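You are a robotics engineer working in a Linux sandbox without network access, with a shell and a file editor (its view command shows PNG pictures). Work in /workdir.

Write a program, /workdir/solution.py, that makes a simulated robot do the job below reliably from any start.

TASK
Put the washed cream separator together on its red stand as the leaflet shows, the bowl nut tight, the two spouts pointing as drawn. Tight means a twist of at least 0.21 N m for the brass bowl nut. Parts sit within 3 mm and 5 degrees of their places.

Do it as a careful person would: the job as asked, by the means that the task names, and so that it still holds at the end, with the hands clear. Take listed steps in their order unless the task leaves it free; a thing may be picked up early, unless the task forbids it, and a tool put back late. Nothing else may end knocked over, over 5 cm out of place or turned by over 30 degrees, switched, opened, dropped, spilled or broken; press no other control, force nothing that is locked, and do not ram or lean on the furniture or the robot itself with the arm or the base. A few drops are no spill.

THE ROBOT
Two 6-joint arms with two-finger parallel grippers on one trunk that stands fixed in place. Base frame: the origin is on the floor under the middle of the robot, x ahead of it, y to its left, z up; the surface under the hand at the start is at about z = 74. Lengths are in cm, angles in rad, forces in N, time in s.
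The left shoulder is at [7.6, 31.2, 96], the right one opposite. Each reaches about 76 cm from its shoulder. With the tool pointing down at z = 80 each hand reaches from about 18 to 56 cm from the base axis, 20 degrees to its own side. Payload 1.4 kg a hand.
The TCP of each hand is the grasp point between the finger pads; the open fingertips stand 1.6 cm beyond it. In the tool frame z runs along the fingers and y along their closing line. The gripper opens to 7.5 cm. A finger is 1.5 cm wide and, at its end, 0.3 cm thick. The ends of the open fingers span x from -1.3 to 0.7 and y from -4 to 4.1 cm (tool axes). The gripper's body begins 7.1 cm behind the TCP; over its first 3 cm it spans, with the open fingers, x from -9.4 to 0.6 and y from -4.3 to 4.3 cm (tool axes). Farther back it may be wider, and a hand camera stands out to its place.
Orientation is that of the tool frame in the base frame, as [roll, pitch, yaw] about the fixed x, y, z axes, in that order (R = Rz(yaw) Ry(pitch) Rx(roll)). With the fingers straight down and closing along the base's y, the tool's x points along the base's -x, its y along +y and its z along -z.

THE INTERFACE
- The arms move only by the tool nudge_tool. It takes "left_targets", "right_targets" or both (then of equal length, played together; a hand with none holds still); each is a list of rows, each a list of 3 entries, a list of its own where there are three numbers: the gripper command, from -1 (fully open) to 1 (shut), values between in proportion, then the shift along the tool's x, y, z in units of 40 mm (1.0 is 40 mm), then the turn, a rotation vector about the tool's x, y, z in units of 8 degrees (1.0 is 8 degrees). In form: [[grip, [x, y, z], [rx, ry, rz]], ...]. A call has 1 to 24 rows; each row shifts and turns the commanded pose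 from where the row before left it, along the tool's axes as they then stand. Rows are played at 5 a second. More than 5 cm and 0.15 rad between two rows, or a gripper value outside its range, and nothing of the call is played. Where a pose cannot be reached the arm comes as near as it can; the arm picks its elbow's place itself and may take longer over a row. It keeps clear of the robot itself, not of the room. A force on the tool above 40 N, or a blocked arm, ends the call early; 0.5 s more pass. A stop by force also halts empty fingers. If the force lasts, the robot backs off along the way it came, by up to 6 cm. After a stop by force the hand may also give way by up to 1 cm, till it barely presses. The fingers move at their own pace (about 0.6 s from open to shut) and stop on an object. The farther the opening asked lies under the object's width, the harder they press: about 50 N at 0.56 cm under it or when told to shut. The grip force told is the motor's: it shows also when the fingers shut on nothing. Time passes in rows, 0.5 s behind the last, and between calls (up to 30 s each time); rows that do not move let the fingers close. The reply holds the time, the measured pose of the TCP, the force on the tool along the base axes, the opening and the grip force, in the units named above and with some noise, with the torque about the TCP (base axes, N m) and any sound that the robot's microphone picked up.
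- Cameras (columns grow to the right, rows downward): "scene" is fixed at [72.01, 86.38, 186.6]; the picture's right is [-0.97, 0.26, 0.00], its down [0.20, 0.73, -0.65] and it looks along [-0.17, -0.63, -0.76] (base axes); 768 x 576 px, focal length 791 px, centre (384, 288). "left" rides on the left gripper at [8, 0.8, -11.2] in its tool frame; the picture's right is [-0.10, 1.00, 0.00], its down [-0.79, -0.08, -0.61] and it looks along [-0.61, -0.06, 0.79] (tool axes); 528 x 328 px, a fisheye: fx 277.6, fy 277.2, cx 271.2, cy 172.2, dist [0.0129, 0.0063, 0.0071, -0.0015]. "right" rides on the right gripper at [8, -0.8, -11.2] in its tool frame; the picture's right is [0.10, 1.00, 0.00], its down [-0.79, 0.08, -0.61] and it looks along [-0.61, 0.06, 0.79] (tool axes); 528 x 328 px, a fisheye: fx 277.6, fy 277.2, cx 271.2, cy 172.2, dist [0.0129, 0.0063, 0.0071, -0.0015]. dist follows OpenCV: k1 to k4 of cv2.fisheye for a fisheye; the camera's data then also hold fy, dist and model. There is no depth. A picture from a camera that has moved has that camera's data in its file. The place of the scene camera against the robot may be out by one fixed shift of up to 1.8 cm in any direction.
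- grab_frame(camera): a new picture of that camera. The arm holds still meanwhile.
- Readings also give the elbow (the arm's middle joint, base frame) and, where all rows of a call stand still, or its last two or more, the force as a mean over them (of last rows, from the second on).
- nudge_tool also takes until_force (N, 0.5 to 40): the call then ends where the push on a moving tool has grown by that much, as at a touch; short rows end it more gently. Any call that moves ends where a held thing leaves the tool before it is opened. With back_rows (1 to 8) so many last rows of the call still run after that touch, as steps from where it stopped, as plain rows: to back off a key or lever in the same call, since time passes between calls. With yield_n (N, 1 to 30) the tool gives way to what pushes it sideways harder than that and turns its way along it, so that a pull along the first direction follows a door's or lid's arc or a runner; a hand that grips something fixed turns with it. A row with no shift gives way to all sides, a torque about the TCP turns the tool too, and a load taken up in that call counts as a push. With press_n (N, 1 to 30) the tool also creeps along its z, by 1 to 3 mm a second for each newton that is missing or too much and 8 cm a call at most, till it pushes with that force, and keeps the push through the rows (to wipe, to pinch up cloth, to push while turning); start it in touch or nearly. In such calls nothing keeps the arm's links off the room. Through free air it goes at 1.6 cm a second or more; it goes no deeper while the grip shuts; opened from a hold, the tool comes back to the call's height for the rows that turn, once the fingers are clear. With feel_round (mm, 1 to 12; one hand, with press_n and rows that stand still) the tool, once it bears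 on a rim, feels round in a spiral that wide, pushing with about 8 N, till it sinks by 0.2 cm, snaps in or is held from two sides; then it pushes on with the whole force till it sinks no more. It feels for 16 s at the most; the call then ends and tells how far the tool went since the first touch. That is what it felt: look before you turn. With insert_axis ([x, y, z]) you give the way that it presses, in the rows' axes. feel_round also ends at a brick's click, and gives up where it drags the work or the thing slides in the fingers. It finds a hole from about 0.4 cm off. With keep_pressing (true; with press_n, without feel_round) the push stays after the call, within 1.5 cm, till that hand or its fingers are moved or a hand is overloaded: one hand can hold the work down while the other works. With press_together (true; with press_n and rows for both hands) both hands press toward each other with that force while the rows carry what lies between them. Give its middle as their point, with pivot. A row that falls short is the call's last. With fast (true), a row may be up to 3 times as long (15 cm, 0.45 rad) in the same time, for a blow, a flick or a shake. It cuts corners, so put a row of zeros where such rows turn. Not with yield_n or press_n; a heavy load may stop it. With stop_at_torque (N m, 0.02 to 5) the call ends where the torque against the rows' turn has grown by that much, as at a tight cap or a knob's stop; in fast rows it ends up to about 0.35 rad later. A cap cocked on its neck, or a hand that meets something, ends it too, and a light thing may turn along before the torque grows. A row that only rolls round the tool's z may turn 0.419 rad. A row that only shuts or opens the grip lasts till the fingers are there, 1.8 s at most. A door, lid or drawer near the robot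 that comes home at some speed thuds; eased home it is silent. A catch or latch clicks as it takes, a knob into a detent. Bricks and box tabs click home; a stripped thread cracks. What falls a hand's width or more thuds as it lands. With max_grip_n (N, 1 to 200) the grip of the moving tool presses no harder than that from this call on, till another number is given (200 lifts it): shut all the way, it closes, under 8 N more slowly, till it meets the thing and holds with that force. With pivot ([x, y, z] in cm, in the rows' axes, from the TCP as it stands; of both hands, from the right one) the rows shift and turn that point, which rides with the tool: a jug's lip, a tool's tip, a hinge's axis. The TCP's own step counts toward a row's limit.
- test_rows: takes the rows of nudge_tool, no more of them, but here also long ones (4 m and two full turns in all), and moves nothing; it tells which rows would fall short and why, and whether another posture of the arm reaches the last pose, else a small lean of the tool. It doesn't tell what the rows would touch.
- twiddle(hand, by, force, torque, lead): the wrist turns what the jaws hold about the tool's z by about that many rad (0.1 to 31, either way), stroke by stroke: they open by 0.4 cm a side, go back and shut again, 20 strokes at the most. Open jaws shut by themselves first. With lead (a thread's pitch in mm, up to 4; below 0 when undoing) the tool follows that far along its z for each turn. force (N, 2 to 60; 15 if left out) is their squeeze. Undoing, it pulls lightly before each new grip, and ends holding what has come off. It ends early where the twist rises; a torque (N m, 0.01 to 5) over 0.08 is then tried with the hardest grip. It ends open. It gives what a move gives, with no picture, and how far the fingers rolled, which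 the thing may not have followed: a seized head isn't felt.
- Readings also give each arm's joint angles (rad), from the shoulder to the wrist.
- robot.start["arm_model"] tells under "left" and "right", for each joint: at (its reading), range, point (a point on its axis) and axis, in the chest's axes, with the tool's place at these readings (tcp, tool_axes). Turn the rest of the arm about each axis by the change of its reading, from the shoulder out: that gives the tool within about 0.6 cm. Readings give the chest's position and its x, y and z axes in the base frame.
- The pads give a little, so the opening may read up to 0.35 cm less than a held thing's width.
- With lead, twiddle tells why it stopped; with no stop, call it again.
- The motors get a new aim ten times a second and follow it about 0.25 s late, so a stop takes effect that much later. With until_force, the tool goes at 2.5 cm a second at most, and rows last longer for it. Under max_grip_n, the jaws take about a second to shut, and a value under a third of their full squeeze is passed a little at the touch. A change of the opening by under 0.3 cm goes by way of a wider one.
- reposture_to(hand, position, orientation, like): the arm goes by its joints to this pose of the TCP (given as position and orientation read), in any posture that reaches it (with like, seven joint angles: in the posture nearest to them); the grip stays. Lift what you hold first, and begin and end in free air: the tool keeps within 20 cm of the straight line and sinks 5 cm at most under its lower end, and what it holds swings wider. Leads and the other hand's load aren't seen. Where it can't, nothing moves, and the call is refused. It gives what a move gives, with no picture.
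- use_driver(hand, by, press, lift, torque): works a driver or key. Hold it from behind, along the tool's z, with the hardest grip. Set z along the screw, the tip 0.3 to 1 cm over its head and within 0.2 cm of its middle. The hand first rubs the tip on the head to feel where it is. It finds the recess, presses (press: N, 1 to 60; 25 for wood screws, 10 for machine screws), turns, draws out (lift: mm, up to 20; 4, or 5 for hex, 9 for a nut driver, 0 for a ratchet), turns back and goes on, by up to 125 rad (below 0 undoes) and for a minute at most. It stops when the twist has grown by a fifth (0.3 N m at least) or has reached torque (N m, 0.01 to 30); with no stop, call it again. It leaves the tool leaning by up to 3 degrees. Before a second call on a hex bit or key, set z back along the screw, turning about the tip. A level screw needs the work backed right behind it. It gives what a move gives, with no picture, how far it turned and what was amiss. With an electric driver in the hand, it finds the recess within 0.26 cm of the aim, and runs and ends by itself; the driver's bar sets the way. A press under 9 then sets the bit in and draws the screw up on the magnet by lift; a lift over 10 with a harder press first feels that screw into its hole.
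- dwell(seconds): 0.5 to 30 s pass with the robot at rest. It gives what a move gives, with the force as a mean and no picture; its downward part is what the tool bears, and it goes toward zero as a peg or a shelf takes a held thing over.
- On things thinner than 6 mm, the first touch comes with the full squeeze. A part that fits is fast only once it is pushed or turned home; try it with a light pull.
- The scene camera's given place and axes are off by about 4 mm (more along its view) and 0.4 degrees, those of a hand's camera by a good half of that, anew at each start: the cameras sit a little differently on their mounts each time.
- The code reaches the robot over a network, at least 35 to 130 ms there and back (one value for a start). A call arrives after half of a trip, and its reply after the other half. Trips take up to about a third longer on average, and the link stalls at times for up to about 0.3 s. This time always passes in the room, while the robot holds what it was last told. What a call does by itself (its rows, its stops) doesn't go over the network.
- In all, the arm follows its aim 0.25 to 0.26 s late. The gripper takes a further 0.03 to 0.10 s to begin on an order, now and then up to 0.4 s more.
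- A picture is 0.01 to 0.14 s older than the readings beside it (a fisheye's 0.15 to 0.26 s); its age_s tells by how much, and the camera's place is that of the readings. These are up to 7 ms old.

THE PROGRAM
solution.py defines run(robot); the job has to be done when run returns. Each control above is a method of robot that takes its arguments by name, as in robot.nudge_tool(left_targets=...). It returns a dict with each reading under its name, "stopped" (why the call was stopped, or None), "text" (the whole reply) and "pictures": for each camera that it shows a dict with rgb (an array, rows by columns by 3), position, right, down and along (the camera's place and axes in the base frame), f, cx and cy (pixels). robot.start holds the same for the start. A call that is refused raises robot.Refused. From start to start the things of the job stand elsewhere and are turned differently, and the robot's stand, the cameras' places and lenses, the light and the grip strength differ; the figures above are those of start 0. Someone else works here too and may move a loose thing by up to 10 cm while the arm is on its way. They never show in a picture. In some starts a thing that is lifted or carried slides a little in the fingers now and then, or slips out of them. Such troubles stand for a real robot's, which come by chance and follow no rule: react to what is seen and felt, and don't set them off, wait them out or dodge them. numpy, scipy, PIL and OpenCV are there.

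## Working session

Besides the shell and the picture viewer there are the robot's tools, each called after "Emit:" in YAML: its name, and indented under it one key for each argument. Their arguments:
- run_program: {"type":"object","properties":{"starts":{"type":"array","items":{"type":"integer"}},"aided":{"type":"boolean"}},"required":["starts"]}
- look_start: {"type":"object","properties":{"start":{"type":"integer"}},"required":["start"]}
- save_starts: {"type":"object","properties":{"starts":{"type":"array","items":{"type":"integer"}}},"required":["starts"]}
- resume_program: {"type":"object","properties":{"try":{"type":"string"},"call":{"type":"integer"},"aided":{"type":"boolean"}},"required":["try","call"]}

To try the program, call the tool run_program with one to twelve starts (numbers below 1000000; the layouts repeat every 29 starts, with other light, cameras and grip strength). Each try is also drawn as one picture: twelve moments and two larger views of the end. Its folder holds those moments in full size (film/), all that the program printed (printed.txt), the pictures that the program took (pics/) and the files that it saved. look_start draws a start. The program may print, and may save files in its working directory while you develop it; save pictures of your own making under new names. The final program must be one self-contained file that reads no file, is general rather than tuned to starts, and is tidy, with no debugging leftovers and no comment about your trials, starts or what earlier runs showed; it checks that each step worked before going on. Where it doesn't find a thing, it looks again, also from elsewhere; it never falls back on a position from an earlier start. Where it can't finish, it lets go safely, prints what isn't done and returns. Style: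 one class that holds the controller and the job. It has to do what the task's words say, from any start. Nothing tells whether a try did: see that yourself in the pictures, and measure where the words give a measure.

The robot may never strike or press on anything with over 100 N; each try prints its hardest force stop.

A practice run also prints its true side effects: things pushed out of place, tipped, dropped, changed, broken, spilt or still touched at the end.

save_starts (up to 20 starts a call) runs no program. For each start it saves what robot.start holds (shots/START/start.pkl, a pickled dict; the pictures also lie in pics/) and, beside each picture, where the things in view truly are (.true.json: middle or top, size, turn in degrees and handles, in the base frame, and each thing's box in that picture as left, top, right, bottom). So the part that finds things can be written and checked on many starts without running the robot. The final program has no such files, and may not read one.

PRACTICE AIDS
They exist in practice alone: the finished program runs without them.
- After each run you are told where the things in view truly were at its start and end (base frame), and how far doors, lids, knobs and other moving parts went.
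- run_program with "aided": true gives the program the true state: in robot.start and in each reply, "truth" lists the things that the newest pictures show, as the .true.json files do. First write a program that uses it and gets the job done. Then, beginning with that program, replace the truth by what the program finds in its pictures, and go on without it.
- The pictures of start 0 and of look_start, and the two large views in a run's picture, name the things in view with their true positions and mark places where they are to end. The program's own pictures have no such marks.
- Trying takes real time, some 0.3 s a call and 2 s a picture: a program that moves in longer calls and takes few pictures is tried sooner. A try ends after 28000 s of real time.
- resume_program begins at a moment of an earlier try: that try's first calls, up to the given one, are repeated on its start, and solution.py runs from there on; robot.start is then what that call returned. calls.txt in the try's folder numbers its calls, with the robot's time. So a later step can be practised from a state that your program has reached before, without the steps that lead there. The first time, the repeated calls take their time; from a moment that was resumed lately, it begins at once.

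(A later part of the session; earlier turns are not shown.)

```bash
cd /workdir; cat src/b_vision.py
```

```text
# ---------------------------------------------------------------- shapes

def turned(*profile):
    """A solid of revolution; its (radius, height) profile runs out along the foot, up and in again."""
    profile = np.array(profile, float)
    sides = np.roll(profile, -1, 0) - profile
    bends = np.abs(wrap(azimuth(sides) - azimuth(np.roll(sides, 1, 0))))
    rims = np.flatnonzero((bends > 26 * DEG) & (profile[:, 0] > 0.25))
    filled = np.zeros((int(20 * profile[:, 1].max()) + 320, int(20 * profile[:, 0].max()) + 160), np.uint8)
    cv2.fillPoly(filled, [np.int32(np.round(20 * profile + [0, 160]))], 1)
    gaps = (cv2.distanceTransform(1 - filled, cv2.DIST_L2, 0) - cv2.distanceTransform(filled, cv2.DIST_L2, 0)) / 20
    return Record(profile=profile, sides=sides, rims=rims, radius=profile[:, 0].max(), height=profile[:, 1].max(),
                  gaps=gaps)


def gap_to(shape, points):
    """How far points in a solid's frame are from it, up to 8 cm."""
    column = np.minimum(20 * np.hypot(points[..., 0], points[..., 1]) + 0.5, shape.gaps.shape[1] - 1)
    return shape.gaps[np.clip(20 * points[..., 2] + 160.5, 0, len(shape.gaps) - 1).astype(int), column.astype(int)]


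SHAPES = {
    "stand": turned((0, 0), (7, 0), (7, .6), (6.6, .6), (6, 6.2), (5.92, 6.55), (5.72, 6.82), (5.4, 6.97), (5.1, 7),
                    (4.6, 7), (4.6, 7.6), (4.1, 7.6), (4.1, 7), (1.4, 7), (1.4, 7.8), (.33, 7.8), (.33, 8.5),
                    (.24, 8.72), (0, 8.8)),
    "base": turned((0, 0), (3.5, 0), (3.5, .8), (2.8, .8), (2.8, 1.15), (.6, 1.15), (.6, 8.26), (.42, 8.8),
                   (.31, 8.8), (.31, 7), (0, 7)),
    "ring": turned((2.88, 0), (3.3, 0), (3.3, .5), (2.88, .5)),
    "holder": turned((0, 0), (2.7, 0), (1.44, 1.8), (.89, 1.8), (.88, 4.3), (.8, 4.6), (.63, 4.6), (.63, 1), (0, 1)),
    "silver disc": turned((0, 0), (2.7, 0), (1.44, 1.8), (.94, 1.8), (.94, .2), (0, .2)),
    "brass disc": turned((0, 0), (2.7, 0), (1.44, 1.8), (1.24, 1.8), (1.24, 2.8), (.94, 2.8), (.94, .2), (0, .2)),
    "hood": turned((0, 0), (3.2, 0), (3.2, 2.8), (1.69, 5.25), (1.69, 6), (.6, 6), (.6, 4), (0, 4)),
    "nut": turned((.62, 0), (1.42, 0), (1.42, 1.3), (.62, 1.3)),
    "white spout": turned((4.7, 0), (5, 0), (5, 4.55), (5.8, 4.55), (5.8, 6.6), (5.48, 6.6), (5.48, 4.85),
                          (4.22, 4.85), (4.22, 5.5), (3.98, 5.5), (3.98, 4.55), (4.7, 4.55)),
    "yellow spout": turned((2.6, 0), (5.2, 0), (5.2, .65), (5.8, .65), (5.8, 4), (5.48, 4), (5.48, .95),
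                           (2.88, .95), (2.88, 1.47), (2.6, 1.47)),
    "chamber": turned((0, 0), (5.2, 0), (5.2, .65), (5.8, .65), (5.8, 3.6), (5.48, 3.6), (5.48, 1), (3.09, 1),
                      (3.09, 1.6), (2.79, 1.6), (2.79, 1), (0, 1)),
    "float": turned((0, 0), (2.4, 0), (2.6, .4), (2.6, 2), (0, 2)),
    "tank": turned((0, 0), (5.2, 0), (5.3, .4), (7.47, 2.7), (8.55, 8.5), (8.3, 8.5), (7.3, 2.9), (5.3, .9),
                   (1.1, .9), (1.1, 2), (.67, 2), (.67, .5), (0, .5)),
    "plug": turned((0, 0), (.55, 0), (.55, 7.6), (1.08, 7.6), (1.08, 9.5), (0, 9.5)),
}

# What some parts lie on when they are laid out: a peg of the drying board, its socket, or two rails.
PEG = turned((0, 0), (4.6, 0), (4.6, 1.3), (1.1, 1.3), (1.1, 4.3), (.7, 4.3), (.7, 5.2), (0, 5.2))
RESTS = {"silver disc": PEG, "brass disc": PEG,
         "plug": turned((0, 0), (4.6, 0), (4.6, 1.3), (1.05, 1.3), (1.05, 4.1), (0, 4.1)),
         "ring": turned((0, 0), (4.5, 0), (4.5, 1.1), (0, 1.1))}

# A spout's pipe: points along its axis, and its radius.
PIPES = {"white spout": (np.linspace((6.4, 0, 5.55), (11.2, 0, 4.95), 12), 0.78),
         "yellow spout": (np.linspace((6.4, 0, 2.15), (11.2, 0, 1.5), 12), 0.7)}

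# The ranges of redness, blueness and lightness against the table.
COLOURS = {
    "grey": ((.09, .19), (.07, .24), (-.8, 2)), "brass": ((.22, .52), (-1.6, -.35), (-1.2, 2)),
    "blue": ((-.8, -.12), (.35, 1), (-1.2, 1)), "orange": ((.6, 1.3), (-1, -.2), (-.8, 1)),
    "red": ((.45, 1.6), (0, .45), (-1.8, .3)), "black": ((0, .3), (-.02, .4), (-3, -.55)),
    "white": ((.08, .2), (0, .24), (-.15, 2)), "table": ((-.02, .02), (-.03, .03), (-.6, .4)),
}
LOOKS = {kind: Record(colour=colour, foot=foot) for kind, colour, foot in (
    ("stand", "red", 0), ("chamber", "blue", 0), ("yellow spout", "brass", 0), ("tank", "grey", 0),
    ("white spout", "grey", 0), ("float", "orange", 0), ("brass disc", "brass", 2.8), ("base", "grey", 0),
    ("hood", "grey", 0), ("silver disc", "grey", 2.8), ("holder", "grey", 0), ("ring", "black", 1.4),
    ("plug", "black", 1.7), ("nut", "brass", 0))}

# One finger as (x, outward from its pad, z) in tool axes: the lines that its camera sees, and its bulk.
FINGER_LINES = (np.array([(-3.18, 0, -2.2), (-2.02, 0, -.3), (-.32, 0, 1.65)]),
                np.array([(.6, .31, .98), (.65, .49, -.3), (.7, .68, -1.5), (.75, 1.39, -3.3), (.8, 1.95, -4.8)]))
FINGER_FACES = ConvexHull([(.7, -.1, 1.75), (-.45, -.1, 1.75), (.7, .4, 1.75), (-2.2, -.1, -.2), (-6, -.1, -5),
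                           (.9, -.1, -5), (.9, 2.2, -5), (-3, 2.2, -5)]).equations
PALM_FACES = ConvexHull([(x, y, z) for x in (-9.4, 1.2) for y in (-6.5, 6.5) for z in (-8, -4.6)]).equations


def behind_turned(shape, points, eye):
    """Whether the solid stands between each point and the eye, all in its own frame."""
    length = np.linalg.norm(eye - points, axis=1, keepdims=True)
    way = (eye - points) / length
    rise = np.where(np.abs(shape.sides[:, 1]) < 1e-3, 1e-3, shape.sides[:, 1])
    slope = shape.sides[:, 0] / rise
    radius, growth = shape.profile[:, 0] + slope * (points[:, 2:] - shape.profile[:, 1]), slope * way[:, 2:]
    a = (way[:, :2] ** 2).sum(1, keepdims=True) - growth ** 2 + 1e-12
    b = (points[:, :2] * way[:, :2]).sum(1, keepdims=True) - radius * growth
    square = b * b - a * ((points[:, :2] ** 2).sum(1, keepdims=True) - radius ** 2)
    t = (np.array([-1, 1])[:, None, None] * np.sqrt(np.maximum(square, 0)) - b) / a
    share = (points[:, 2:] + t * way[:, 2:] - shape.profile[:, 1]) / rise
    return ((square > 0) & (t > 0.06) & (t < length) & (share >= 0) & (share <= 1)).any((0, 2))


def behind_convex(faces, points, eye):
    start = points @ faces[:, :3].T + faces[:, 3]
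    end = faces[:, :3] @ eye + faces[:, 3]
    crossing = start / np.where(np.abs(start - end) < 1e-9, 1e-9, start - end)
    enter = np.where(start > end, crossing, 0).max(1)
    leave = np.where(start > end, 1, crossing).min(1)
    return np.maximum(enter, 0) < np.minimum(leave, 1)


def behind_gripper(width, points, eye):
    """Whether palm or fingers hide points given in tool axes."""
    hidden = behind_convex(PALM_FACES, points, eye)
    for mirror in np.array([(1, 1, 1), (1, -1, 1)]):
        pad = np.array([0, width / 2, 0])
        hidden |= behind_convex(FINGER_FACES, points * mirror - pad, eye * mirror - pad)
    return hidden


def turned_outline(shape, eye, spacing):
    """Points along the rims and silhouette that the eye sees, with their directions, in the solid's frame."""
    points, directions, facing = [], [], azimuth(eye)
    for radius, height in shape.profile[shape.rims]:
        count = max(8, int(2 * np.pi * radius / spacing))
        angles = facing + np.arange(count) * 2 * np.pi / count
        points.append(radius * heading(angles) + height * UP)
        directions.append(heading(angles + np.pi / 2))
    for (radius, height), (widening, rise) in zip(shape.profile, shape.sides):
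        if rise < 0.25 or radius == 0:
            continue
        cosine = (radius + widening / rise * (eye[2] - height)) / (np.hypot(eye[0], eye[1]) + 1e-6)
        if abs(cosine) < 1:
            count = max(1, int(np.hypot(widening, rise) / spacing))
            shares = (np.arange(count)[:, None] + 0.5) / count
            for out in heading(facing + np.array([-1, 1]) * np.arccos(cosine)):
                points.append((radius + shares * widening) * out + (height + shares * rise) * UP)
                directions.append(np.tile(unit(widening * out + rise * UP), (count, 1)))
    points, directions = np.vstack(points), np.vstack(directions)
    seen = ~behind_turned(shape, points + 0.02 * unit(points * [1, 1, 0]) * (directions[:, 2:] != 0), eye)
    return points[seen], directions[seen]


def mark_outline(kind, eyes):
    """The mark that shows which way a thing faces: the stand's label or a spout's pipe, both along its x.

    For each eye, gives its outline with directions, points on it and points beside it, in the thing's frame.
    """
    if kind == "stand":
        def on_side(angles, heights):
            return (6.75 - 0.107 * heights)[:, None] * heading(angles * DEG) + heights[:, None] * UP
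        ends, heights = np.repeat([-1.0, 1.0], 12), np.tile(np.linspace(3.3, 5, 12), 2)
        mark = [on_side(33.5 * ends, heights), np.tile(UP, (24, 1)), on_side(ends * np.tile([31, 29, 15], 8), heights),
                on_side(ends * np.tile([36, 38, 42], 8), heights)]
        return np.broadcast_to(np.array(mark)[:, None], (4, len(eyes), 24, 3))
    axis, radius = PIPES[kind]
    axis, along = np.vstack([axis, axis]), unit(axis[-1] - axis[0])
    aside = radius * unit(np.cross(along, eyes[:, None] - axis)) * np.repeat([-1, 1], 12)[:, None]
    return np.array([axis + aside, along + 0 * aside, axis + 0.5 * aside, axis + 1.6 * aside])


def finger_outline(width):
    points, directions = [], []
    for line in FINGER_LINES:
        for start, end in zip(line, line[1:]):
            count = int(np.linalg.norm(end - start) / 0.15)
            shares = (np.arange(count)[:, None] + 0.5) / count
            for mirror in np.array([(1, 1, 1), (1, -1, 1)]):
                points.append((start + shares * (end - start) + [0, width / 2, 0]) * mirror)
                directions.append(np.tile(unit(end - start) * mirror, (count, 1)))
    return np.vstack(points), np.vstack(directions)


# ---------------------------------------------------------------- pictures

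def picture_pose(picture):
    axes = np.array([picture["right"], picture["down"], picture["along"]]).T
    return pose(picture["position"], Rotation.from_matrix(axes).as_matrix())


def make_view(picture):
    """A picture with its lens, its tones evened out, and its edge strength in eight directions."""
    tones = np.sqrt(picture["rgb"].astype(np.float32) + 4)
    tones *= 10 / np.median(tones)
    soft = cv2.GaussianBlur(tones, (0, 0), 1.0)
    dx, dy = cv2.Sobel(soft, cv2.CV_32F, 1, 0) / 8, cv2.Sobel(soft, cv2.CV_32F, 0, 1) / 8
    slopes = np.array([np.linalg.norm(dx * np.cos(a) + dy * np.sin(a), axis=2) for a in np.arange(8) * np.pi / 8])
    edges = np.maximum(slopes - np.roll(slopes, 4, 0), 0)
    return Record(rgb=picture["rgb"], tones=cv2.GaussianBlur(tones, (0, 0), 0.6), edges=edges / (edges + 0.2),
                  size=np.array(tones.shape[1::-1]), focal=np.array([picture["f"], picture.get("fy", picture["f"])]),
                  centre=np.array([picture["cx"], picture["cy"]]) - 0.5, fisheye=picture.get("dist"),
                  given=picture_pose(picture), pose=picture_pose(picture), colours={}, fits={}, found={})


def seen(view, thing):
    """True if the view showed the thing, False if it was missing there, None if it was out of sight."""
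    return view.found.get(thing.slot.start)


def project(view, points):
    local = (points - view.pose[:3, 3]) @ view.pose[:3, :3]
    if view.fisheye is None:
        return local[..., :2] / np.maximum(local[..., 2:], 1e-3) * view.focal + view.centre
    off_axis = np.hypot(local[..., 0], local[..., 1]) + 1e-9
    angle = np.arctan2(off_axis, local[..., 2])
    bent = angle * np.polyval([*view.fisheye[::-1], 1], angle ** 2)
    return local[..., :2] * (bent / off_axis)[..., None] * view.focal + view.centre


def in_picture(view, pixels, border=4):
    return ((pixels > border) & (pixels < view.size - 1 - border)).all(-1)


def sample(image, pixels):
    """The image between its pixels; pixels is a table of (column, row)."""
    return cv2.remap(image, pixels.astype(np.float32), None, cv2.INTER_LINEAR, borderMode=cv2.BORDER_REPLICATE)


def edge_strength(view, pixels, normals):
    direction = np.round(azimuth(normals) * 8 / np.pi).astype(int) % 8
    pixels = np.clip(np.round(pixels).astype(int), 0, view.size - 1)
    return view.edges[direction, pixels[..., 1], pixels[..., 0]]


def outline_in(view, points, directions):
    """Where an outline falls in the picture, its normals there, and how its pixels follow a shift."""
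    pixels = project(view, points)
    flow = np.stack([project(view, points + 0.01 * axis) - pixels for axis in np.eye(3)], -1) / 0.01
    along = unit(np.einsum("nij,nj->ni", flow, directions))
    return pixels, along[:, ::-1] * [-1, 1], flow


def nearest_edges(view, pixels, normals, width):
    """How far along each normal the likeliest edge lies, and how clear it is (0 to 1)."""
    offsets = np.arange(-width - 1, width + 1.01, 0.5)
    line = pixels[:, None] + normals[:, None] * offsets[:, None]
    along = (normals[:, ::-1] * [-1, 1])[:, None]
    tones = sum(sample(view.tones, line + k * along) for k in (-1, 0, 1)) / 3
    slope = np.linalg.norm(tones[:, 2:] - tones[:, :-2], axis=2)
    left, middle, right, offsets = slope[:, :-2], slope[:, 1:-1], slope[:, 2:], offsets[2:-2]
    merit = ((middle >= right) & (middle > left)) * middle / (middle + 0.4) * np.exp(-1.4 * (offsets / width) ** 2)
    best = np.arange(len(pixels)), merit.argmax(1)
    left, middle, right, found = left[best], middle[best], right[best], merit[best] > 0
    distance = offsets[best[1]] + 0.25 * (left - right) / np.minimum(left - 2 * middle + right, -1e-6)
    return distance * found, found * middle ** 2 / (middle ** 2 + 0.09)


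def best_shift(view, points, directions, spread):
    """The shift within the given covariance that lays an outline best onto the picture's edges."""
    thin = slice(None, None, max(1, len(points) // 120))
    pixels, normals, flow = outline_in(view, points[thin], directions[thin])
    root = np.linalg.cholesky(spread)
    gains, axes = np.linalg.eigh(root.T @ np.einsum("nij,nik->jk", flow, flow) @ root / len(flow))
    counts = np.minimum(2 * np.sqrt(np.maximum(gains, 0)), (3, 20, 20)).astype(int)
    grid = np.stack(np.meshgrid(*[np.arange(-n, n + 1) * 3 / max(n, 1) for n in counts]), -1).reshape(-1, 3)
    grid = grid[(grid ** 2).sum(1) < 10]
    shifts = grid @ (root @ axes).T
    strength = edge_strength(view, pixels + np.einsum("nij,kj->kni", flow, shifts), normals).mean(1)
    return shifts[np.argmax(60 * strength - 0.5 * (grid ** 2).sum(1))]


def fit_outline(view, trace, start, spread):
    """Fits a body's pose to the picture, from a guess and its covariance; None if too little shows.

    trace(pose) gives the body's visible outline. The score is the share of it that lies on edges.
    """
    points, directions = trace(start)
    if len(points) < 16:
        return None
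    stiffness = np.linalg.inv(spread)
    step = np.r_[best_shift(view, points, directions, spread[:3, :3]), 0, 0, 0]
    step = spread[:, :3] @ np.linalg.solve(spread[:3, :3], step[:3])
    for width in (4, 4, 3, 2.5, 2, 1.5):
        found = stepped(start, step)
        points, directions = trace(found)
        if len(points) < 16:
            return None
        pixels, normals, flow = outline_in(view, points, directions)
        distance, clarity = nearest_edges(view, pixels, normals, width)
        push = np.einsum("ni,nij->nj", normals, flow)
        slopes = np.hstack([push, np.cross(points - found[:3, 3], push)])
        weights = clarity / (1 + (distance / (0.3 * width)) ** 2) / (0.15 + len(points) / 400)
        covariance = np.linalg.inv(stiffness + slopes.T @ (slopes * weights[:, None]))
        step = step + covariance @ (slopes.T @ (weights * distance) - stiffness @ step)
    score = np.mean(edge_strength(view, pixels, normals) * np.exp(-0.5 * (distance / 0.8) ** 2) * (clarity > 0))
    return Record(pose=stepped(start, step), step=step, covariance=covariance, score=score, points=len(points),
                  surprise=step @ stiffness @ step)


def tints(view):
    """Redness, blueness and lightness of each pixel against those of the green table."""
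    logs = np.log(cv2.GaussianBlur(view.rgb.astype(np.float32), (0, 0), 0.8) + 6)
    values = np.stack([logs[..., 0] - logs[..., 1], logs[..., 2] - logs[..., 1], logs[..., 1]], -1)
    pixels = project(view, np.mgrid[25:70, -45:45, TABLE:TABLE + 1].reshape(3, -1).T)
    table = sample(values, pixels[None])[0][in_picture(view, pixels)]
    green = table[(table[:, 0] < -0.02) & (table[:, 1] < -0.05)]
    if len(green) < 50:
        return values - np.float32([-0.14, -0.22, np.median(values[..., 2])])
    alike = np.linalg.norm((green[:, None] - green[::10]) * [1, 1, 0.15], axis=2) < 0.05
    return values - np.median(green[alike[:, alike.sum(0).argmax()]], 0)


def colour_map(view, colour):
    """How well each pixel fits the colour, from 0 to 1."""
    if not view.colours:
        view.tints = tints(view)
    if colour not in view.colours:
        low, high = np.float32(COLOURS[colour]).T
        beyond = np.maximum(np.maximum(low - view.tints, view.tints - high), 0) / np.float32([0.05, 0.05, 0.2])
        view.colours[colour] = np.exp(-0.5 * (beyond ** 2).sum(-1))
    return view.colours[colour]


def surface_points(shape, count):
    """Points spread evenly over a solid."""
    areas = np.r_[0, np.cumsum(np.linalg.norm(shape.sides, axis=1) * (shape.profile + shape.sides / 2)[:, 0])]
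    marks = np.interp((np.arange(count) + 0.5) / count, areas / areas[-1], np.arange(len(areas)))
    radius, height = (shape.profile[marks.astype(int)] + (marks % 1)[:, None] * shape.sides[marks.astype(int)]).T
    return radius[:, None] * heading(2.4 * np.arange(count)) + height[:, None] * UP


def outer_points(kind):
    """Points over a part, its rims and its pipe."""
    shape = SHAPES[kind]
    rims = [radius * heading(np.arange(12) * np.pi / 6) + height * UP
            for radius, height in shape.profile[[1, shape.profile[:, 0].argmax()]]]
    return np.vstack([surface_points(shape, 30), *rims, *PIPES.get(kind, ())[:1]])


def colour_share(view, colours, places, points):
    return np.concatenate([sample(colours, project(view, part[:, None] + points)).mean(1)
                           for part in np.array_split(places, len(places) // 9999 + 1)])


def likeness(view, colours, shape, places):
    """How much the picture looks like this solid standing at each of these neighbouring places."""
    eye = view.pose[:3, 3] - places.mean(0)
    inside, right, turns = 0.95 * surface_points(shape, 40), unit(np.cross(UP, eye)), np.arange(6)[:, None, None]
    beside = (inside + 0.7 * (np.cos(turns) * right + np.sin(turns) * np.cross(unit(eye), right))).reshape(-1, 3)
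    beside = np.vstack([beside[~behind_turned(shape, 2 * beside - eye, eye)], (shape.radius + 1) * right])
    beside = beside[::max(1, len(beside) // 24)]
    points, directions = turned_outline(shape, eye, max(0.2, shape.radius / 5))
    normals = outline_in(view, points + places.mean(0), directions)[1]
    pixels = project(view, places[:, None] + points)
    edges = (edge_strength(view, pixels, normals) * in_picture(view, pixels)).mean(1)
    return edges + 0.4 * (colour_share(view, colours, places, inside) - colour_share(view, colours, places, beside))


def likely_places(view, kind, foot, is_free):
    """The free places within reach where the picture looks like a thing of this kind, the likeliest first."""
    shape, colours = SHAPES[kind], colour_map(view, LOOKS[kind].colour)
    grid = np.mgrid[10:92:0.9, -100:85:0.9, :1].reshape(3, -1).T + (TABLE + foot) * UP
    grid = grid[(np.hypot(grid[:, 0] - 6, np.abs(grid[:, 1]) - 30) < 86) & is_free(grid)
                & in_picture(view, project(view, grid + shape.height / 2 * UP))
                & (np.linalg.norm(grid - view.pose[:3, 3], axis=1) < view.focal[0] / 3.9)]
    if not len(grid):
        return []
    inside = colour_share(view, colours, grid, 0.8 * surface_points(shape, 16))
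    around = colour_share(view, colours, grid, (shape.radius + 1.5) * heading(np.arange(12) * np.pi / 6))
    grid = grid[(inside > 0.3) & (around < inside + 0.1) & (around < 0.8)]
    blocks, fine = (grid[:, :2] // 4.5) @ [100, 1], np.mgrid[-0.3:0.4:0.3, -0.3:0.4:0.3, :1].reshape(3, -1).T
    found = []
    for block in np.unique(blocks):
        places = (grid[blocks == block, None] + fine).reshape(-1, 3)
        merits = likeness(view, colours, shape, places)
        found.append(Record(merit=merits.max(), place=places[merits.argmax()]))
    return sorted(found, key=lambda find: -find.merit)
```

```bash
cd /workdir; cat src/c_filter.py
```

```text
# ---------------------------------------------------------------- the parts and how they go together

def grip(width, opening, floor, band, force, wall=0.0, slant=0.0, dislike=0.0):
    """A way to hold a part: across its middle, or by its wall at the given radius.

    The fingertips end floor above the part's foot, and the pads bear band above them.
    """
    return Record(width=width, opening=opening, floor=floor, band=band, force=force, wall=wall, slant=slant,
                  dislike=dislike)


GRIPS = {
    "base": (grip(1.2, 4, 2.2, 1.4, 30), grip(1.2, 4, 5.6, 1.4, 30)),
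    "ring": (grip(6.6, 7.5, -.05, .35, 12),),
    "holder": (grip(1.78, 4.5, 2.1, 1.1, 20),),
    "silver disc": (grip(5.35, 7, -.5, .6, 12),),
    "brass disc": (grip(5.35, 7, -.5, .6, 12),),
    "hood": (grip(6.4, 7.5, .8, 1, 25), grip(3.38, 5.5, 5.2, .45, 25, dislike=0.3)),
    "nut": (grip(2.9, 4.4, .25, .6, 20),),
    "white spout": (grip(.32, 1.5, 5.1, .9, 200, wall=5.64),),
    "yellow spout": (grip(.32, 2, 1.9, 1.2, 200, wall=5.64),),
    "chamber": (grip(.32, 2, 1.7, 1.1, 200, wall=5.64),),
    "float": (grip(5.2, 6.6, .85, .65, 15),),
    "tank": (grip(.25, 2.2, 6.2, 1.3, 200, wall=8.25, slant=10.5 * DEG),),
    "plug": (grip(2.16, 4, 7.7, 1, 25),),
}


def fitting(kind, onto, gates, seat, drop=0.0, turn=None):
    """One step of the leaflet. Heights are those of the part's foot over the table.

    At each gate the part begins to pass something; it is let go drop above its seat.
    turn is the direction of its pipe, counted from that of the stand's label.
    """
    return Record(kind=kind, onto=onto, gates=gates, seat=seat, drop=drop, turn=turn)


LEAFLET = (
    fitting("base", "stand", (8.8,), 7.8),
    fitting("ring", "base", (16.6, 9.0), 8.6, drop=0.2),
    fitting("holder", "base", (16.6, 14.8), 9.0),
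    *(fitting("silver disc", "base", (16.6, 14.8, 11.9), 9.0 + 0.385 * n, drop=0.5) for n in range(1, 7)),
    fitting("brass disc", "base", (16.6, 14.8), 11.7, drop=0.5),
    fitting("hood", "base", (16.6, 11.8), 9.1),
    fitting("nut", "base", (16.6,), 16.15),
    fitting("white spout", "stand", (16.6, 7.6), 7.0, turn=-90 * DEG),
    fitting("yellow spout", "white spout", (16.6, 13.6), 12.95, turn=90 * DEG),
    fitting("chamber", "yellow spout", (17.0,), 16.3),
    fitting("float", "chamber", (19.9, 17.9), 17.3),
    fitting("tank", "chamber", (19.9,), 19.3),
    fitting("plug", "tank", (27.8, 21.3), 19.8),
)
NEEDED = Counter(["stand"] + [step.kind for step in LEAFLET])
TILTS = np.r_[0:45:5, 45:78:2.5] * DEG
BEARINGS = np.arange(36) * 10 * DEG
LOOKOUTS = (((0, 22, 24), (-35, 18, 30), (0, 3, 30), (40, 18, 30)), ((15, 30, 12), (-20, 25, 15), (55, 20, 20)))


def grip_poses(way, short=0.0):
    """The tool in a part's frame for each tilt (and side of a wall), stopping short of its middle by so much."""
    depth = np.maximum((way.band - 0.5 * np.sin(TILTS)) / (np.cos(TILTS) + 0.45 * np.sin(TILTS)), 0.15)
    pad = np.stack([-0.45 * depth, 0 * depth, 1.6 - depth], -1)
    rise = depth * np.cos(TILTS) + (0.5 + 0.45 * depth) * np.sin(TILTS)
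    aside = np.sqrt(max(way.wall ** 2 - short ** 2, 0))
    return np.concatenate([pose([-short, side * aside, way.floor] + rise[:, None] * UP,
                                spin([-side * way.slant, 0, 0]) @ tool_axes(0, TILTS)) @ pose(-pad)
                           for side in ((-1, 1) if way.wall else (0,))])


def lift_for(thing, way):
    """How far the hand rises for its fingers to clear a thing, or for the thing to clear its rest."""
    rest = RESTS[thing.kind].height - LOOKS[thing.kind].foot if thing.resting else 0
    return max(thing.shape.height - way.floor, rest) + 1


class Mishap(Exception):
    """A step went wrong and has to be tried again."""


class Unfinished(Exception):
    """The job cannot be finished."""


# ---------------------------------------------------------------- the robot and its job

# The filter's state: for each arm its joint errors, the tilt of its root, the error of its camera's
# mount, and a slack that changes from place to place; then the fixed camera's error; then the things.
ARM_SPREAD = np.r_[[1.0 * DEG] * 3, [3 * DEG] * 3, 0, .003, .003, .012, .012, 0, [2.0] * 3, [.4 * DEG] * 3,
                   [.25] * 3, [.3 * DEG] * 3, [.08] * 3, [.13 * DEG] * 3]
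SHIFT, ROOT, MOUNT, SLACK = slice(12, 15), slice(15, 18), slice(18, 24), slice(24, 30)
STATE = {"left": slice(0, 30), "right": slice(30, 60), "scene": slice(60, 66)}
SCENE_SPREAD = np.r_[[1.0] * 3, [.45 * DEG] * 3]


class Assembler:
    """Finds the parts, moves the arms and puts the separator together."""

    def __init__(self, robot):
        self.robot = robot
        self.readings = robot.start
        self.state = np.zeros(STATE["scene"].stop)
        self.spread = np.diag(np.r_[ARM_SPREAD, ARM_SPREAD, SCENE_SPREAD] ** 2)
        self.things = []
        self.rests = []
        self.bare_table = np.zeros(len(SPOTS), bool)
        self.arms = {}
        for hand in HANDS:
            reading = self.reading(hand)
            mount = inverse(reading) @ picture_pose(robot.start["pictures"][hand])
            self.arms[hand] = Record(aim=reading, lead=np.zeros(6), grip=-1.0, mount=mount, looked_from=reading,
                                     held=None, hold=None, way=None)
            # However the joints are off, the fingertips lie close to where they are read.
            nudged = self.tool(hand, errors=1e-4 * np.eye(len(ARM_SPREAD)))
            slopes = np.zeros((3, len(self.state)))
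            slopes[:, STATE[hand]] = step_between(reading, nudged)[:, :3].T / 1e-4
            doubt = slopes @ self.spread @ slopes.T + 0.7 ** 2 * np.eye(3)
            self.spread -= self.spread @ slopes.T @ np.linalg.solve(doubt, slopes @ self.spread)

    # ------------------------------------------------------------ where things are

    def reading(self, hand):
        axes = Rotation.from_euler("xyz", self.readings[hand + "_orientation"]).as_matrix()
        return pose(self.readings[hand + "_position"], axes)

    def width(self, hand):
        return self.readings[hand + "_width"]

    def tool(self, hand, reading=None, errors=None):
        """Where the tool truly is when it reads so."""
        reading = self.reading(hand) if reading is None else reading
        errors = self.state[STATE[hand]] if errors is None else errors
        joints = joints_for(hand, reading)[0]
        bent = arm_chain(hand, joints + joint_errors(hand, joints, errors))[0]
        root = pose(arm_base(hand), spin(errors[..., ROOT])) @ pose(-arm_base(hand))
        return stepped(root @ bent, errors[..., SLACK])

    def joints(self, hand, tool, rounds=12):
        """The joint readings that truly bring the tool to this pose, and the spare reach."""
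        errors = self.state[STATE[hand]]
        tool = pose(arm_base(hand), spin(-errors[ROOT])) @ pose(-arm_base(hand)) @ stepped(tool, -errors[SLACK])
        true, spare = joints_for(hand, tool)
        joints, shifted_spare = joints_for(hand, pose(-errors[SHIFT]) @ tool)
        joints = joints - errors[:6]
        for _ in range(rounds):
            joints[..., 2] = np.maximum(joints[..., 2], 0.2)
            joints += 0.7 * (true - joints - joint_errors(hand, joints, errors))
        return joints, np.minimum(spare, 2 * shifted_spare - spare)

    def camera_pose(self, view, errors=None):
        errors = self.state[STATE[view.camera]] if errors is None else errors
        if view.camera == "scene":
            return stepped(view.given, errors)
        mount = self.arms[view.camera].mount
        return self.tool(view.camera, view.given @ inverse(mount), errors) @ stepped(mount, errors[..., MOUNT])

    def named(self, kind):
        return [thing for thing in self.things if thing.kind == kind]

    def standing(self):
        return [thing for thing in self.things if not any(thing is arm.held for arm in self.arms.values())]

    def place(self, thing):
        return self.state[thing.slot]

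    def thing_pose(self, thing):
        """The pose of a thing's foot; its x runs toward its label or pipe."""
        for hand, arm in self.arms.items():
            if arm.held is thing:
                return self.tool(hand) @ arm.hold
        return pose(self.place(thing), spin(thing.yaw * UP))

    def add_thing(self, kind, place, spread):
        size = len(self.state)
        thing = Record(kind=kind, slot=slice(size, size + 3), shape=SHAPES[kind], yaw=0.0, yaw_doubt=np.pi,
                       fitted=False, resting=kind in RESTS and place[2] > TABLE + 1)
        self.state, self.spread = np.pad(self.state, (0, 3)), np.pad(self.spread, (0, 3))
        self.things.append(thing)
        self.set_place(thing, place, spread)
        return thing

    def forget(self, thing):
        self.things = [other for other in self.things if other is not thing]

    def set_place(self, thing, place, spread, carrier=None):
        """Starts a thing's place anew; standing on a carrier, it shares the doubt about that one's place."""
        self.state[thing.slot] = place
        self.spread[thing.slot] = self.spread[carrier.slot] if carrier else 0
        self.spread[:, thing.slot] = self.spread[:, carrier.slot] if carrier else 0
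        self.spread[thing.slot, thing.slot] += np.diag(np.square(spread))

    def all_rests(self):
        """The shapes and places of the pegs and rails, whether their parts are still on them or not."""
        return self.rests + [(RESTS[t.kind], np.r_[self.place(t)[:2], TABLE]) for t in self.things if t.resting]

    # ------------------------------------------------------------ learning from pictures

    def behind_arms(self, view, points):
        """Which points are out of the picture, or behind an arm."""
        eye = view.pose[:3, 3]
        hidden = ~in_picture(view, project(view, points))
        lengths = np.linalg.norm(points - eye, axis=1, keepdims=True)
        for hand, (tool, width) in view.hands.items():
            if hand == view.camera:
                to_tool = inverse(tool)
                hidden |= behind_gripper(width, transform(to_tool, points), transform(to_tool, eye)[0])
            else:
                centres, radii = view.spheres[hand]
                along = (points - eye) / lengths @ (centres - eye).T
                aside = ((centres - eye) ** 2).sum(1) - along ** 2
                hidden |= ((aside < (radii + 0.3) ** 2) & (along > 0) & (along < lengths)).any(1)
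        return hidden

    def hidden(self, view, points, but):
        """Which points are out of sight, not counting what this thing hides."""
        eye = view.pose[:3, 3]
        hidden, rays = self.behind_arms(view, points), unit(points - eye)
        for other in self.things:
            if other is not but:
                frame = self.thing_pose(other)
                middle = transform(frame, other.shape.height / 2 * UP)[0] - eye
                size = np.hypot(other.shape.radius, other.shape.height / 2)
                near = ~hidden & (middle @ middle - (rays @ middle) ** 2 < size ** 2)
                if near.any():
                    back = inverse(frame)
                    hidden[near] = behind_turned(other.shape, transform(back, points[near]), transform(back, eye)[0])
        return hidden

    def tracer(self, view, thing):
        """A function that gives the visible outline of this thing at a pose."""
        def trace(frame):
            eye = transform(inverse(frame), view.pose[:3, 3])[0]
            points, directions = turned_outline(thing.shape, eye, 3 * np.linalg.norm(eye) / view.focal[0])
            points, directions = transform(frame, points), directions @ frame[:3, :3].T
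            seen = ~self.hidden(view, points, thing) & ((points[:, 2] > TABLE + 4.2) | (thing.kind != "plug"))
            return points[seen], directions[seen]
        return trace

    def absorb(self, view, fit, slopes, spread):
        """Updates the filter from a fit whose guess depended on the state by slopes and had this covariance."""
        gain = self.spread @ slopes.T @ np.linalg.inv(spread)
        self.state = self.state + gain @ fit.step
        self.spread = self.spread - gain @ (spread - fit.covariance) @ gain.T
        self.locate(view)

    def locate(self, view):
        """Sets where the camera and the arms were when the picture was taken."""
        view.pose = self.camera_pose(view)
        view.hands = {hand: (self.tool(hand, reading), width) for hand, (reading, width) in view.readings.items()}
        view.spheres = {hand: arm_spheres(hand, *view.hands[hand])[:2] for hand in HANDS}

    def camera_slopes(self, view, point):
        """How a body at this point seems to shift and turn in the view as the state changes."""
        errors = self.state[STATE[view.camera]]
        moves = step_between(view.pose, self.camera_pose(view, errors + 1e-4 * np.eye(len(errors)))) / 1e-4
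        moves[:, :3] += np.cross(moves[:, 3:], point - view.pose[:3, 3])
        slopes = np.zeros((6, len(self.state)))
        slopes[:, STATE[view.camera]] = -moves.T
        return slopes

    def sight(self, view, thing):
        """Looks for a standing thing where it is believed to be; True if it is there, None if out of sight."""
        slopes = self.camera_slopes(view, self.place(thing))
        slopes[:3, thing.slot] = np.eye(3)
        away = self.place(thing) - view.pose[:3, 3]
        depth = 0.01 * away @ away / view.focal[0] / np.sqrt(thing.shape.radius) + 0.002
        noise = np.diag(np.r_[[0.015 + 0.2 * np.linalg.norm(away) / view.focal[0]] * 3, [0.5 * DEG] * 3] ** 2)
        noise[:3, :3] += np.outer(unit(away), unit(away)) * (4 * depth) ** 2
        spread = slopes @ self.spread @ slopes.T + noise
        across = np.cross(np.eye(3), unit(away))
        doubt = np.sqrt(np.linalg.eigvalsh(across @ spread[:3, :3] @ across.T)[-1])
        if doubt > 0.5 * thing.shape.radius + 0.3 and thing.kind != "stand":
            return None
        fit = fit_outline(view, self.tracer(view, thing), self.thing_pose(thing), spread)
        view.fits[thing.slot.start] = fit
        if fit is None or fit.points < 30 + 30 * min(doubt, 2):
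            return None
        if fit.score < 0.28 + 0.05 * min(doubt, 1) or fit.surprise > 25:
            return False
        self.absorb(view, fit, slopes, spread)
        return True

    def sight_mark(self, view, thing):
        """Measures which way a thing's label or pipe points; True if it shows."""
        frame, eye = self.thing_pose(thing), view.pose[:3, 3]

        def marks(frames):
            eyes = transform(inverse(frames), eye)[:, 0]
            mark = mark_outline(thing.kind, eyes)
            points, _, on, beside = transform(frames, mark)
            hidden = behind_turned(thing.shape, mark[0].reshape(-1, 3), np.repeat(eyes, mark.shape[2], 0))
            shown = ~(hidden | self.hidden(view, points.reshape(-1, 3), thing)).reshape(len(frames), -1)
            return points, mark[1] @ np.swapaxes(frames[:, :3, :3], 1, 2), on, beside, shown

        def trace(frame):
            points, directions, _, _, shown = marks(frame[None])
            return points[shown], directions[shown]

        turns = wrap(np.arange(240) * 1.5 * DEG)
        frames = frame @ pose(axes=spin(turns[:, None] * UP))
        points, directions, on, beside, shown = marks(frames)
        pixels, normals, _ = outline_in(view, points.reshape(-1, 3), directions.reshape(-1, 3))
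        colours = colour_map(view, "brass" if thing.kind == "yellow spout" else "white")
        merits = (edge_strength(view, pixels, normals).reshape(shown.shape)
                  + 0.6 * (sample(colours, project(view, on)) - sample(colours, project(view, beside))))
        merits = (merits * shown).mean(1)
        expected = np.abs(turns) < 3 * thing.yaw_doubt + 4 * DEG
        if shown[0].mean() > 0.7 and merits.max() > merits[expected].max() + 0.25:
            thing.yaw_doubt, expected = np.pi, True
        best = np.argmax(merits * expected)
        spread = np.diag(np.r_[[0.04] * 3, 0.4 * DEG, 0.4 * DEG, 3 * DEG] ** 2)
        fit = merits[best] > 0.6 and fit_outline(view, trace, frames[best], spread)
        if not fit or fit.score < 0.35:
            return False
        turn, doubt = wrap(azimuth(fit.pose[:3, 0]) - azimuth(frame[:3, 0])), fit.covariance[5, 5] + (0.6 * DEG) ** 2
        gain = thing.yaw_doubt ** 2 / (thing.yaw_doubt ** 2 + doubt)
        thing.yaw, thing.yaw_doubt = thing.yaw + gain * turn, max(np.sqrt(gain * doubt), 0.5 * DEG)
        for arm in self.arms.values():
            if arm.held is thing:
                arm.hold = arm.hold @ pose(axes=spin(gain * turn * UP))
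        return True

    def sight_held(self, view):
        """Measures how the held part lies in the fingers, even if it has slid; True if it is seen there."""
        arm, tool = self.arms[view.camera], self.tool(view.camera)
        trace = self.tracer(view, arm.held)

        def fit_from(start, slide):
            lever = np.eye(6)
            lever[:3, 3:] = np.cross(np.eye(3), start[:3, 3] - tool[:3, 3]).T
            lever = lever @ np.kron(np.eye(2), tool[:3, :3])
            loose = np.r_[slide, 0.12, slide, 2 * DEG, 4 * DEG, 2 * DEG]
            return fit_outline(view, trace, start, lever @ np.diag(loose ** 2) @ lever.T)

        best = fit_from(tool @ arm.hold, 0.2)
        if best is None or best.score < 0.5:
            for swing in np.array([0, -8, 8, -16, 16, -26, 26, -38, 38]) * DEG:
                fit = fit_from(tool @ pose(axes=spin([0, swing, 0])) @ arm.hold, 0.5)
                if fit is not None and fit.points > 40 and (best is None or fit.score > best.score + 0.06):
                    best = fit
        view.fits[arm.held.slot.start] = best
        if best is None or best.score < 0.25:
            return False
        arm.hold = inverse(tool) @ best.pose
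        return True

    def find_fingers(self, view):
        """Learns from the fingers in the picture how the camera sits on its hand."""
        hand = view.camera
        tool = self.tool(hand)
        points, directions = finger_outline(self.width(hand))
        slopes = self.camera_slopes(view, tool[:3, 3])
        slopes[:, :STATE[hand].start + MOUNT.start] = slopes[:, STATE[hand].start + MOUNT.stop:] = 0
        spread = slopes @ self.spread @ slopes.T + np.diag(np.r_[[0.02] * 3, [0.3 * DEG] * 3] ** 2)
        fit = fit_outline(view, lambda frame: (transform(frame, points), directions @ frame[:3, :3].T), tool, spread)
        if fit.score > 0.3:
            self.absorb(view, fit, slopes, spread)

    def take_view(self, camera, picture=None):
        """Takes a picture; an arm's slack is the less known the farther it has moved."""
        view = make_view(picture or self.robot.grab_frame(camera=camera)["pictures"][camera])
        view.camera = camera
        view.readings = {hand: (self.reading(hand), self.width(hand)) for hand in HANDS}
        if camera in HANDS:
            arm = self.arms[camera]
            moved = step_between(arm.looked_from, self.reading(camera))
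            arm.looked_from = self.reading(camera)
            kept = np.exp(-np.linalg.norm(moved[:3]) / 25 - np.linalg.norm(moved[3:]) - 0.02)
            slack = np.arange(len(self.state))[STATE[camera]][SLACK]
            self.state[slack] *= kept
            self.spread[slack] *= kept
            self.spread[:, slack] *= kept
            self.spread[slack, slack] += (1 - kept ** 2) * ARM_SPREAD[SLACK] ** 2
        self.locate(view)
        return view

    def examine(self, view, things):
        """Measures the places of these things, and again if that has shifted the camera far."""
        spread = self.spread
        for _ in range(3):
            self.spread = spread
            self.locate(view)
            before = view.pose
            for thing in sorted(things, key=lambda t: (t.kind != "stand", -t.shape.radius)):
                if np.linalg.norm(self.place(thing) - view.pose[:3, 3]) < view.focal[0] / 3.6:
                    view.found[thing.slot.start] = self.sight(view, thing)
            if np.linalg.norm(step_between(before, view.pose)[3:]) < 1.2 * DEG:
                break
        for thing in things:
            if seen(view, thing) and thing.kind in ("stand", *PIPES):
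                self.sight_mark(view, thing)

    def look(self, camera):
        """Takes a picture and learns from it where arm, held part and the things in view are."""
        view = self.take_view(camera)
        held = self.arms[camera].held if camera in HANDS else None
        if held:
            view.found[held.slot.start] = self.sight_held(view)
        elif camera in HANDS and self.width(camera) > 7.3:
            self.find_fingers(view)
        self.examine(view, self.standing())
        if held and held.kind in PIPES and seen(view, held):
            self.sight_mark(view, held)
        return view
```

```bash
cd /workdir; cat src/d_find.py src/e_plan.py
```

```text
    # ------------------------------------------------------------ finding things

    def discover(self, view, kind, place):
        """Adds a thing that this view shows at this place; it shares the doubt about that camera."""
        self.locate(view)
        thing = self.add_thing(kind, place, (0.4, 0.4, 0.03))
        ray = place - view.pose[:3, 3]
        slopes = (np.outer(ray / ray[2], UP) - np.eye(3)) @ self.camera_slopes(view, place)[:3]
        slopes[:, thing.slot] = np.eye(3)
        self.spread[thing.slot] = slopes @ self.spread
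        self.spread[:, thing.slot] = self.spread @ slopes.T
        return thing

    def agreement(self, views, source, kind, place):
        """How much all the views that show this place look like a thing of this kind standing there."""
        shape, total, weight = SHAPES[kind], 0.2, 0.5
        nearby = place + np.mgrid[-0.6:0.7:0.15, -0.6:0.7:0.15, :1].reshape(3, -1).T
        for view in views:
            if view is source or (any(view.found.values()) and any(source.found.values())):
                shown = 1 - self.hidden(view, place + surface_points(shape, 30) + 0.1 * UP, None).mean()
                sharpness = view.focal[0] / np.linalg.norm(place - view.pose[:3, 3])
                share = np.clip(4 * shown - 2.4, 0, 1) * np.clip(sharpness / 2 - 1.4, 0, 1)
                if share > 0:
                    total += share * likeness(view, colour_map(view, LOOKS[kind].colour), shape, nearby).max()
                    weight += share
        return total / weight

    def is_free(self, kind, near, places):
        free = level_gap(places, places if near is None else near) < 16
        for other in self.standing():
            free &= level_gap(places, self.place(other)) > SHAPES[kind].radius + other.shape.radius - 0.6
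        return free

    def missing(self, kind):
        return NEEDED[kind] - len(self.named(kind))

    def search(self, views, kinds=LOOKS, least=0.58, near=None):
        """Adds the missing things that these views show, anywhere or within reach of a shove from near."""
        finds = []
        for view in views:
            for other in views:
                self.locate(other)
            for kind in filter(self.missing, kinds):
                for foot in {LOOKS[kind].foot} if near is None else {LOOKS[kind].foot, 0}:
                    places = likely_places(view, kind, foot, partial(self.is_free, kind, near))
                    finds += [(self.agreement(views, view, kind, find.place), kind, view, find.place)
                              for find in places[:2 * self.missing(kind) + 3] if find.merit > least]
            # Plain cases are settled at once; doubtful ones wait for all the views.
            sure = least if view is views[-1] else 0.76
            for merit, kind, source, place in sorted(finds, key=lambda find: -find[0]):
                if merit > sure and self.missing(kind) and self.is_free(kind, near, place):
                    thing = self.discover(source, kind, place)
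                    for other in sorted(views, key=lambda other: other is not source):
                        self.examine(other, [thing])

    def note_bare_table(self, view):
        pixels = project(view, SPOTS)
        green = sample(colour_map(view, "table"), pixels[None])[0] > 0.5
        self.bare_table |= green & ~self.behind_arms(view, SPOTS)

    def look_round(self, lookouts):
        """Pictures from each hand, at these swings from the stand's direction, tilts and stand-offs."""
        views = []
        for hand in HANDS:
            stands = [self.place(stand) for stand in self.named("stand")] or [np.array([48.0, 0, TABLE])]
            way = stands[0] - arm_base(hand)
            for swing, tilt, standoff in lookouts:
                swing = max(azimuth(way) * SIDE[hand] + swing * DEG, -65 * DEG)
                goal = self.around(hand, swing, np.clip(np.hypot(*way[:2]) - standoff, 27, 45), 101, tilt * DEG)
                if self.risk(hand, goal[None], 7.5)[0] < 0.9:
                    self.travel(hand, goal, rest=3)
                    views.append(self.look(hand))
            self.park(hand)
        return views

    def survey(self):
        """Finds the stand and the parts."""
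        views = [self.take_view("scene", self.robot.start["pictures"]["scene"])]
        for hand in HANDS:
            self.park(hand)
        views.append(self.look("scene"))
        self.search(views, ["stand"])
        self.search(views, ["chamber", "yellow spout", "float"], least=0.7)
        views += self.look_round(LOOKOUTS[0])
        self.search(views)
        for view in views:
            self.note_bare_table(view)

    def find_again(self, view, thing):
        """Searches for a thing that this view missed, and for any neighbours that went with it."""
        views, near = [view, self.look("scene")], self.place(thing).copy()
        for other in self.standing():
            sightings = [seen(each, other) for each in views]
            if other is thing or (False in sightings and True not in sightings and not other.fitted):
                self.forget(other)
        self.search(views, near=near)

    def loose(self, kind):
        """The things of this kind that are still to be fitted; looks from elsewhere until there is one."""
        for lookouts in (None, *LOOKOUTS):
            if lookouts:
                self.search(self.look_round(lookouts) + [self.look("scene")], least=0.5)
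            things = [thing for thing in self.named(kind) if not thing.fitted]
            if things:
                return things
        raise Unfinished(f"the {kind} is nowhere to be seen")

    # ------------------------------------------------------------ planning

    def gaps(self, points, but=None):
        """How far points are from the table, the things on it and their rests."""
        gaps = points[..., 2] - TABLE
        standing = [thing for thing in self.standing() if thing is not but]
        solids = [(thing.shape, self.thing_pose(thing)) for thing in standing]
        solids += [(shape, pose(place)) for shape, place in self.all_rests()]
        for shape, frame in solids:
            middle = transform(frame, shape.height / 2 * UP)[0]
            near = ((points - middle) ** 2).sum(-1) < (np.hypot(shape.radius, shape.height / 2) + 7) ** 2
            gaps[near] = np.minimum(gaps[near], gap_to(shape, transform(inverse(frame), points[near])))
        for thing in standing:
            if thing.kind in PIPES:
                axis, radius = PIPES[thing.kind]
                gaps = np.minimum(gaps, distances(points, transform(self.thing_pose(thing), axis)).min(-1) - radius)
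        return gaps

    def risk(self, hand, tools, opening, carrying=False, alone=False):
        """How close each pose comes to the arm's limits or to an obstacle: 0 is well clear, 1 just passable."""
        joints, spare = self.joints(hand, tools, rounds=4)
        margin = np.minimum(joints - JOINT_LOW, JOINT_HIGH - joints).min(-1)
        risk = np.max([closeness(margin, 0.05, 0.3), closeness(joints[..., 2], 0.33, 0.8),
                       closeness(spare, 0.4, 3)], 0)
        reachable = risk < 2
        tools, arm, other = tools[reachable], self.arms[hand], OTHER[hand]
        centres, radii, is_finger = arm_spheres(hand, tools, opening)
        least, ample = np.where(is_finger, 0.03, 0.5), np.where(is_finger, 0.4, 2.0)
        if carrying is not False:
            least, ample = least + 0.4, ample + 2.5
        if carrying:
            load = transform(tools @ arm.hold, outer_points(arm.held.kind))
            centres = np.concatenate([centres, load], -2)
            radii, least, ample = (np.pad(v, (0, load.shape[-2]), constant_values=fill)
                                   for v, fill in ((radii, 0.2), (least, 0.4), (ample, 3)))
        outside = np.linalg.norm(np.maximum(np.maximum(PLATFORM[0] - centres, centres - PLATFORM[1]), 0), axis=-1)
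        own_root = level_gap(transform(tools, np.array([8, 0, -11.6]))[..., 0, :], arm_base(hand))
        terms = [closeness(self.gaps(centres) - radii, least, ample).max(-1, initial=0),
                 closeness(outside - radii, 0, 2).max(-1, initial=0), closeness(own_root, 9, 13), risk[reachable]]
        if not alone:
            places, sizes, _ = arm_spheres(other, self.tool(other), self.width(other))
            terms.append(closeness((distances(centres, places) - sizes).min(-1) - radii, 0.5, 5).max(-1, initial=0))
        risk[reachable] = np.max(terms, 0)
        return risk

    def target(self, step, spot=None):
        """Where a step's part is to go: onto its carrier, or for the time being onto a spot of the table."""
        stand = self.named("stand")[0]
        target = Record(**vars(step), carrier=self.named(step.onto)[0], spot=spot,
                        yaw=None if step.turn is None else stand.yaw + step.turn)
        if spot is not None:
            target.carrier, target.gates, target.seat, target.drop = None, (1.0,), 0.0, max(0.1, step.drop)
        target.heights = TABLE + np.array([target.seat + target.drop, target.gates[0] + 2])
        return target

    def centre(self, target):
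        return self.place(target.carrier) if target.carrier else target.spot

    def station_cost(self, hand, centre, heights, turns, grips, opening):
        """What it costs to have a part at these heights over centre, for each of its turns and each grip."""
        places = np.array([(*centre[:2], height) for height in heights])
        tools = pose(places[:, None, None], spin(turns[:, None] * UP)[:, None]) @ grips
        risk = self.risk(hand, tools, opening, alone=True).max(0)
        askew = wrap(bearing_of(tools[0]) - azimuth(centre - arm_base(hand)))
        return penalty(risk) + 0.08 * askew ** 2

    def plan(self, thing, target):
        """The best hand and grip with which to take a thing to a target, and which way the hand then points."""
        place, best = self.place(thing), Record(cost=np.inf)
        turn = 0.0 if target.yaw is None else target.yaw - thing.yaw
        left_to_turn = np.abs(wrap(BEARINGS - BEARINGS[:, None]))[..., None] * (target.yaw is not None)
        for short in (0.0, 1.0, 2.0, 3.0):
            for hand, way in product(HANDS, GRIPS[thing.kind]):
                if short > way.wall / 2.5 + 0.1 or level_gap(place, arm_base(hand)) > 82:
                    continue
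                grips = grip_poses(way)
                taking = self.station_cost(hand, place, place[2] + np.array([0, lift_for(thing, way)]), BEARINGS,
                                           grip_poses(way, short), way.opening)
                putting = self.station_cost(hand, self.centre(target), target.heights, BEARINGS + turn, grips,
                                            way.opening)
                tilts = np.resize(TILTS, len(grips))
                costs = (taking[:, None] + putting + 0.4 * (tilts - 30 * DEG) ** 2 + 0.5 * short + way.dislike
                         + 0.5 * (left_to_turn > 0.01) + 0.6 * left_to_turn)
                bearing, _, index = np.unravel_index(costs.argmin(), costs.shape)
                if costs.min() < best.cost:
                    best = Record(cost=costs.min(), hand=hand, thing=thing, way=way, bearing=BEARINGS[bearing],
                                  approach=grip_poses(way, short)[index], grip=grips[index])
            if best.cost < 2:
                break
        return best

    def best_yaw(self, hand, target):
        """The yaw at which the part, as it lies in the fingers, is best put down, and what that costs."""
        arm = self.arms[hand]
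        offsets = np.arange(-180, 180, 5) * DEG
        costs = self.station_cost(hand, self.centre(target), target.heights, offsets + (target.yaw or 0),
                                  inverse(arm.hold)[None], arm.way.opening)[:, 0]
        wishes = (target.yaw is not None) * (0.8 * (np.abs(offsets) > 0.01) + 0.6 * np.abs(offsets))
        best = np.argmin(costs + wishes)
        return offsets[best] + (target.yaw or 0), costs[best]

    def route(self, hand, start, goal):
        """The legs of the safest short way between two poses, and its highest risk."""
        base, top = arm_base(hand), max(start[2, 3], goal[2, 3])

        def drawn_in(end, height, back):
            out = (end[:3, 3] - base) * [1, 1, 0]
            back = np.clip(np.linalg.norm(out) - 30, 0, back)
            return pose((height - end[2, 3]) * UP - back * unit(out)) @ end

        routes = []
        for rise, back, upright in product((0, 3, 6, 10, 15), (0, 5, 12, 25, 99), (False, True)):
            first, last = drawn_in(start, top + rise, back), drawn_in(goal, top + rise, back)
            over_start, over_goal = (drawn_in(end, top + rise if upright else end[2, 3], 0) for end in (start, goal))
            middle = sweep(hand, first, last) if back == 99 else line(first, last)
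            legs = [line(start, over_start), line(over_start, first), middle, line(last, over_goal), line(over_goal, goal)]
            routes.append([leg for leg in legs if leg_length(leg) > 0.01] or [middle])
        best = Record(cost=np.inf)
        for legs in sorted(routes, key=lambda legs: sum(map(leg_length, legs))):
            lengths = np.array([leg_length(leg) for leg in legs])
            if 0.05 * lengths.sum() > best.cost:
                break
            risks = self.risk(hand, np.array(legs), self.width(hand), carrying=self.arms[hand].held and True)
            cost = lengths @ (0.05 + penalty(risks).mean(1))
            if cost < best.cost:
                best = Record(cost=cost, legs=legs, risk=risks.max())
        return best
```

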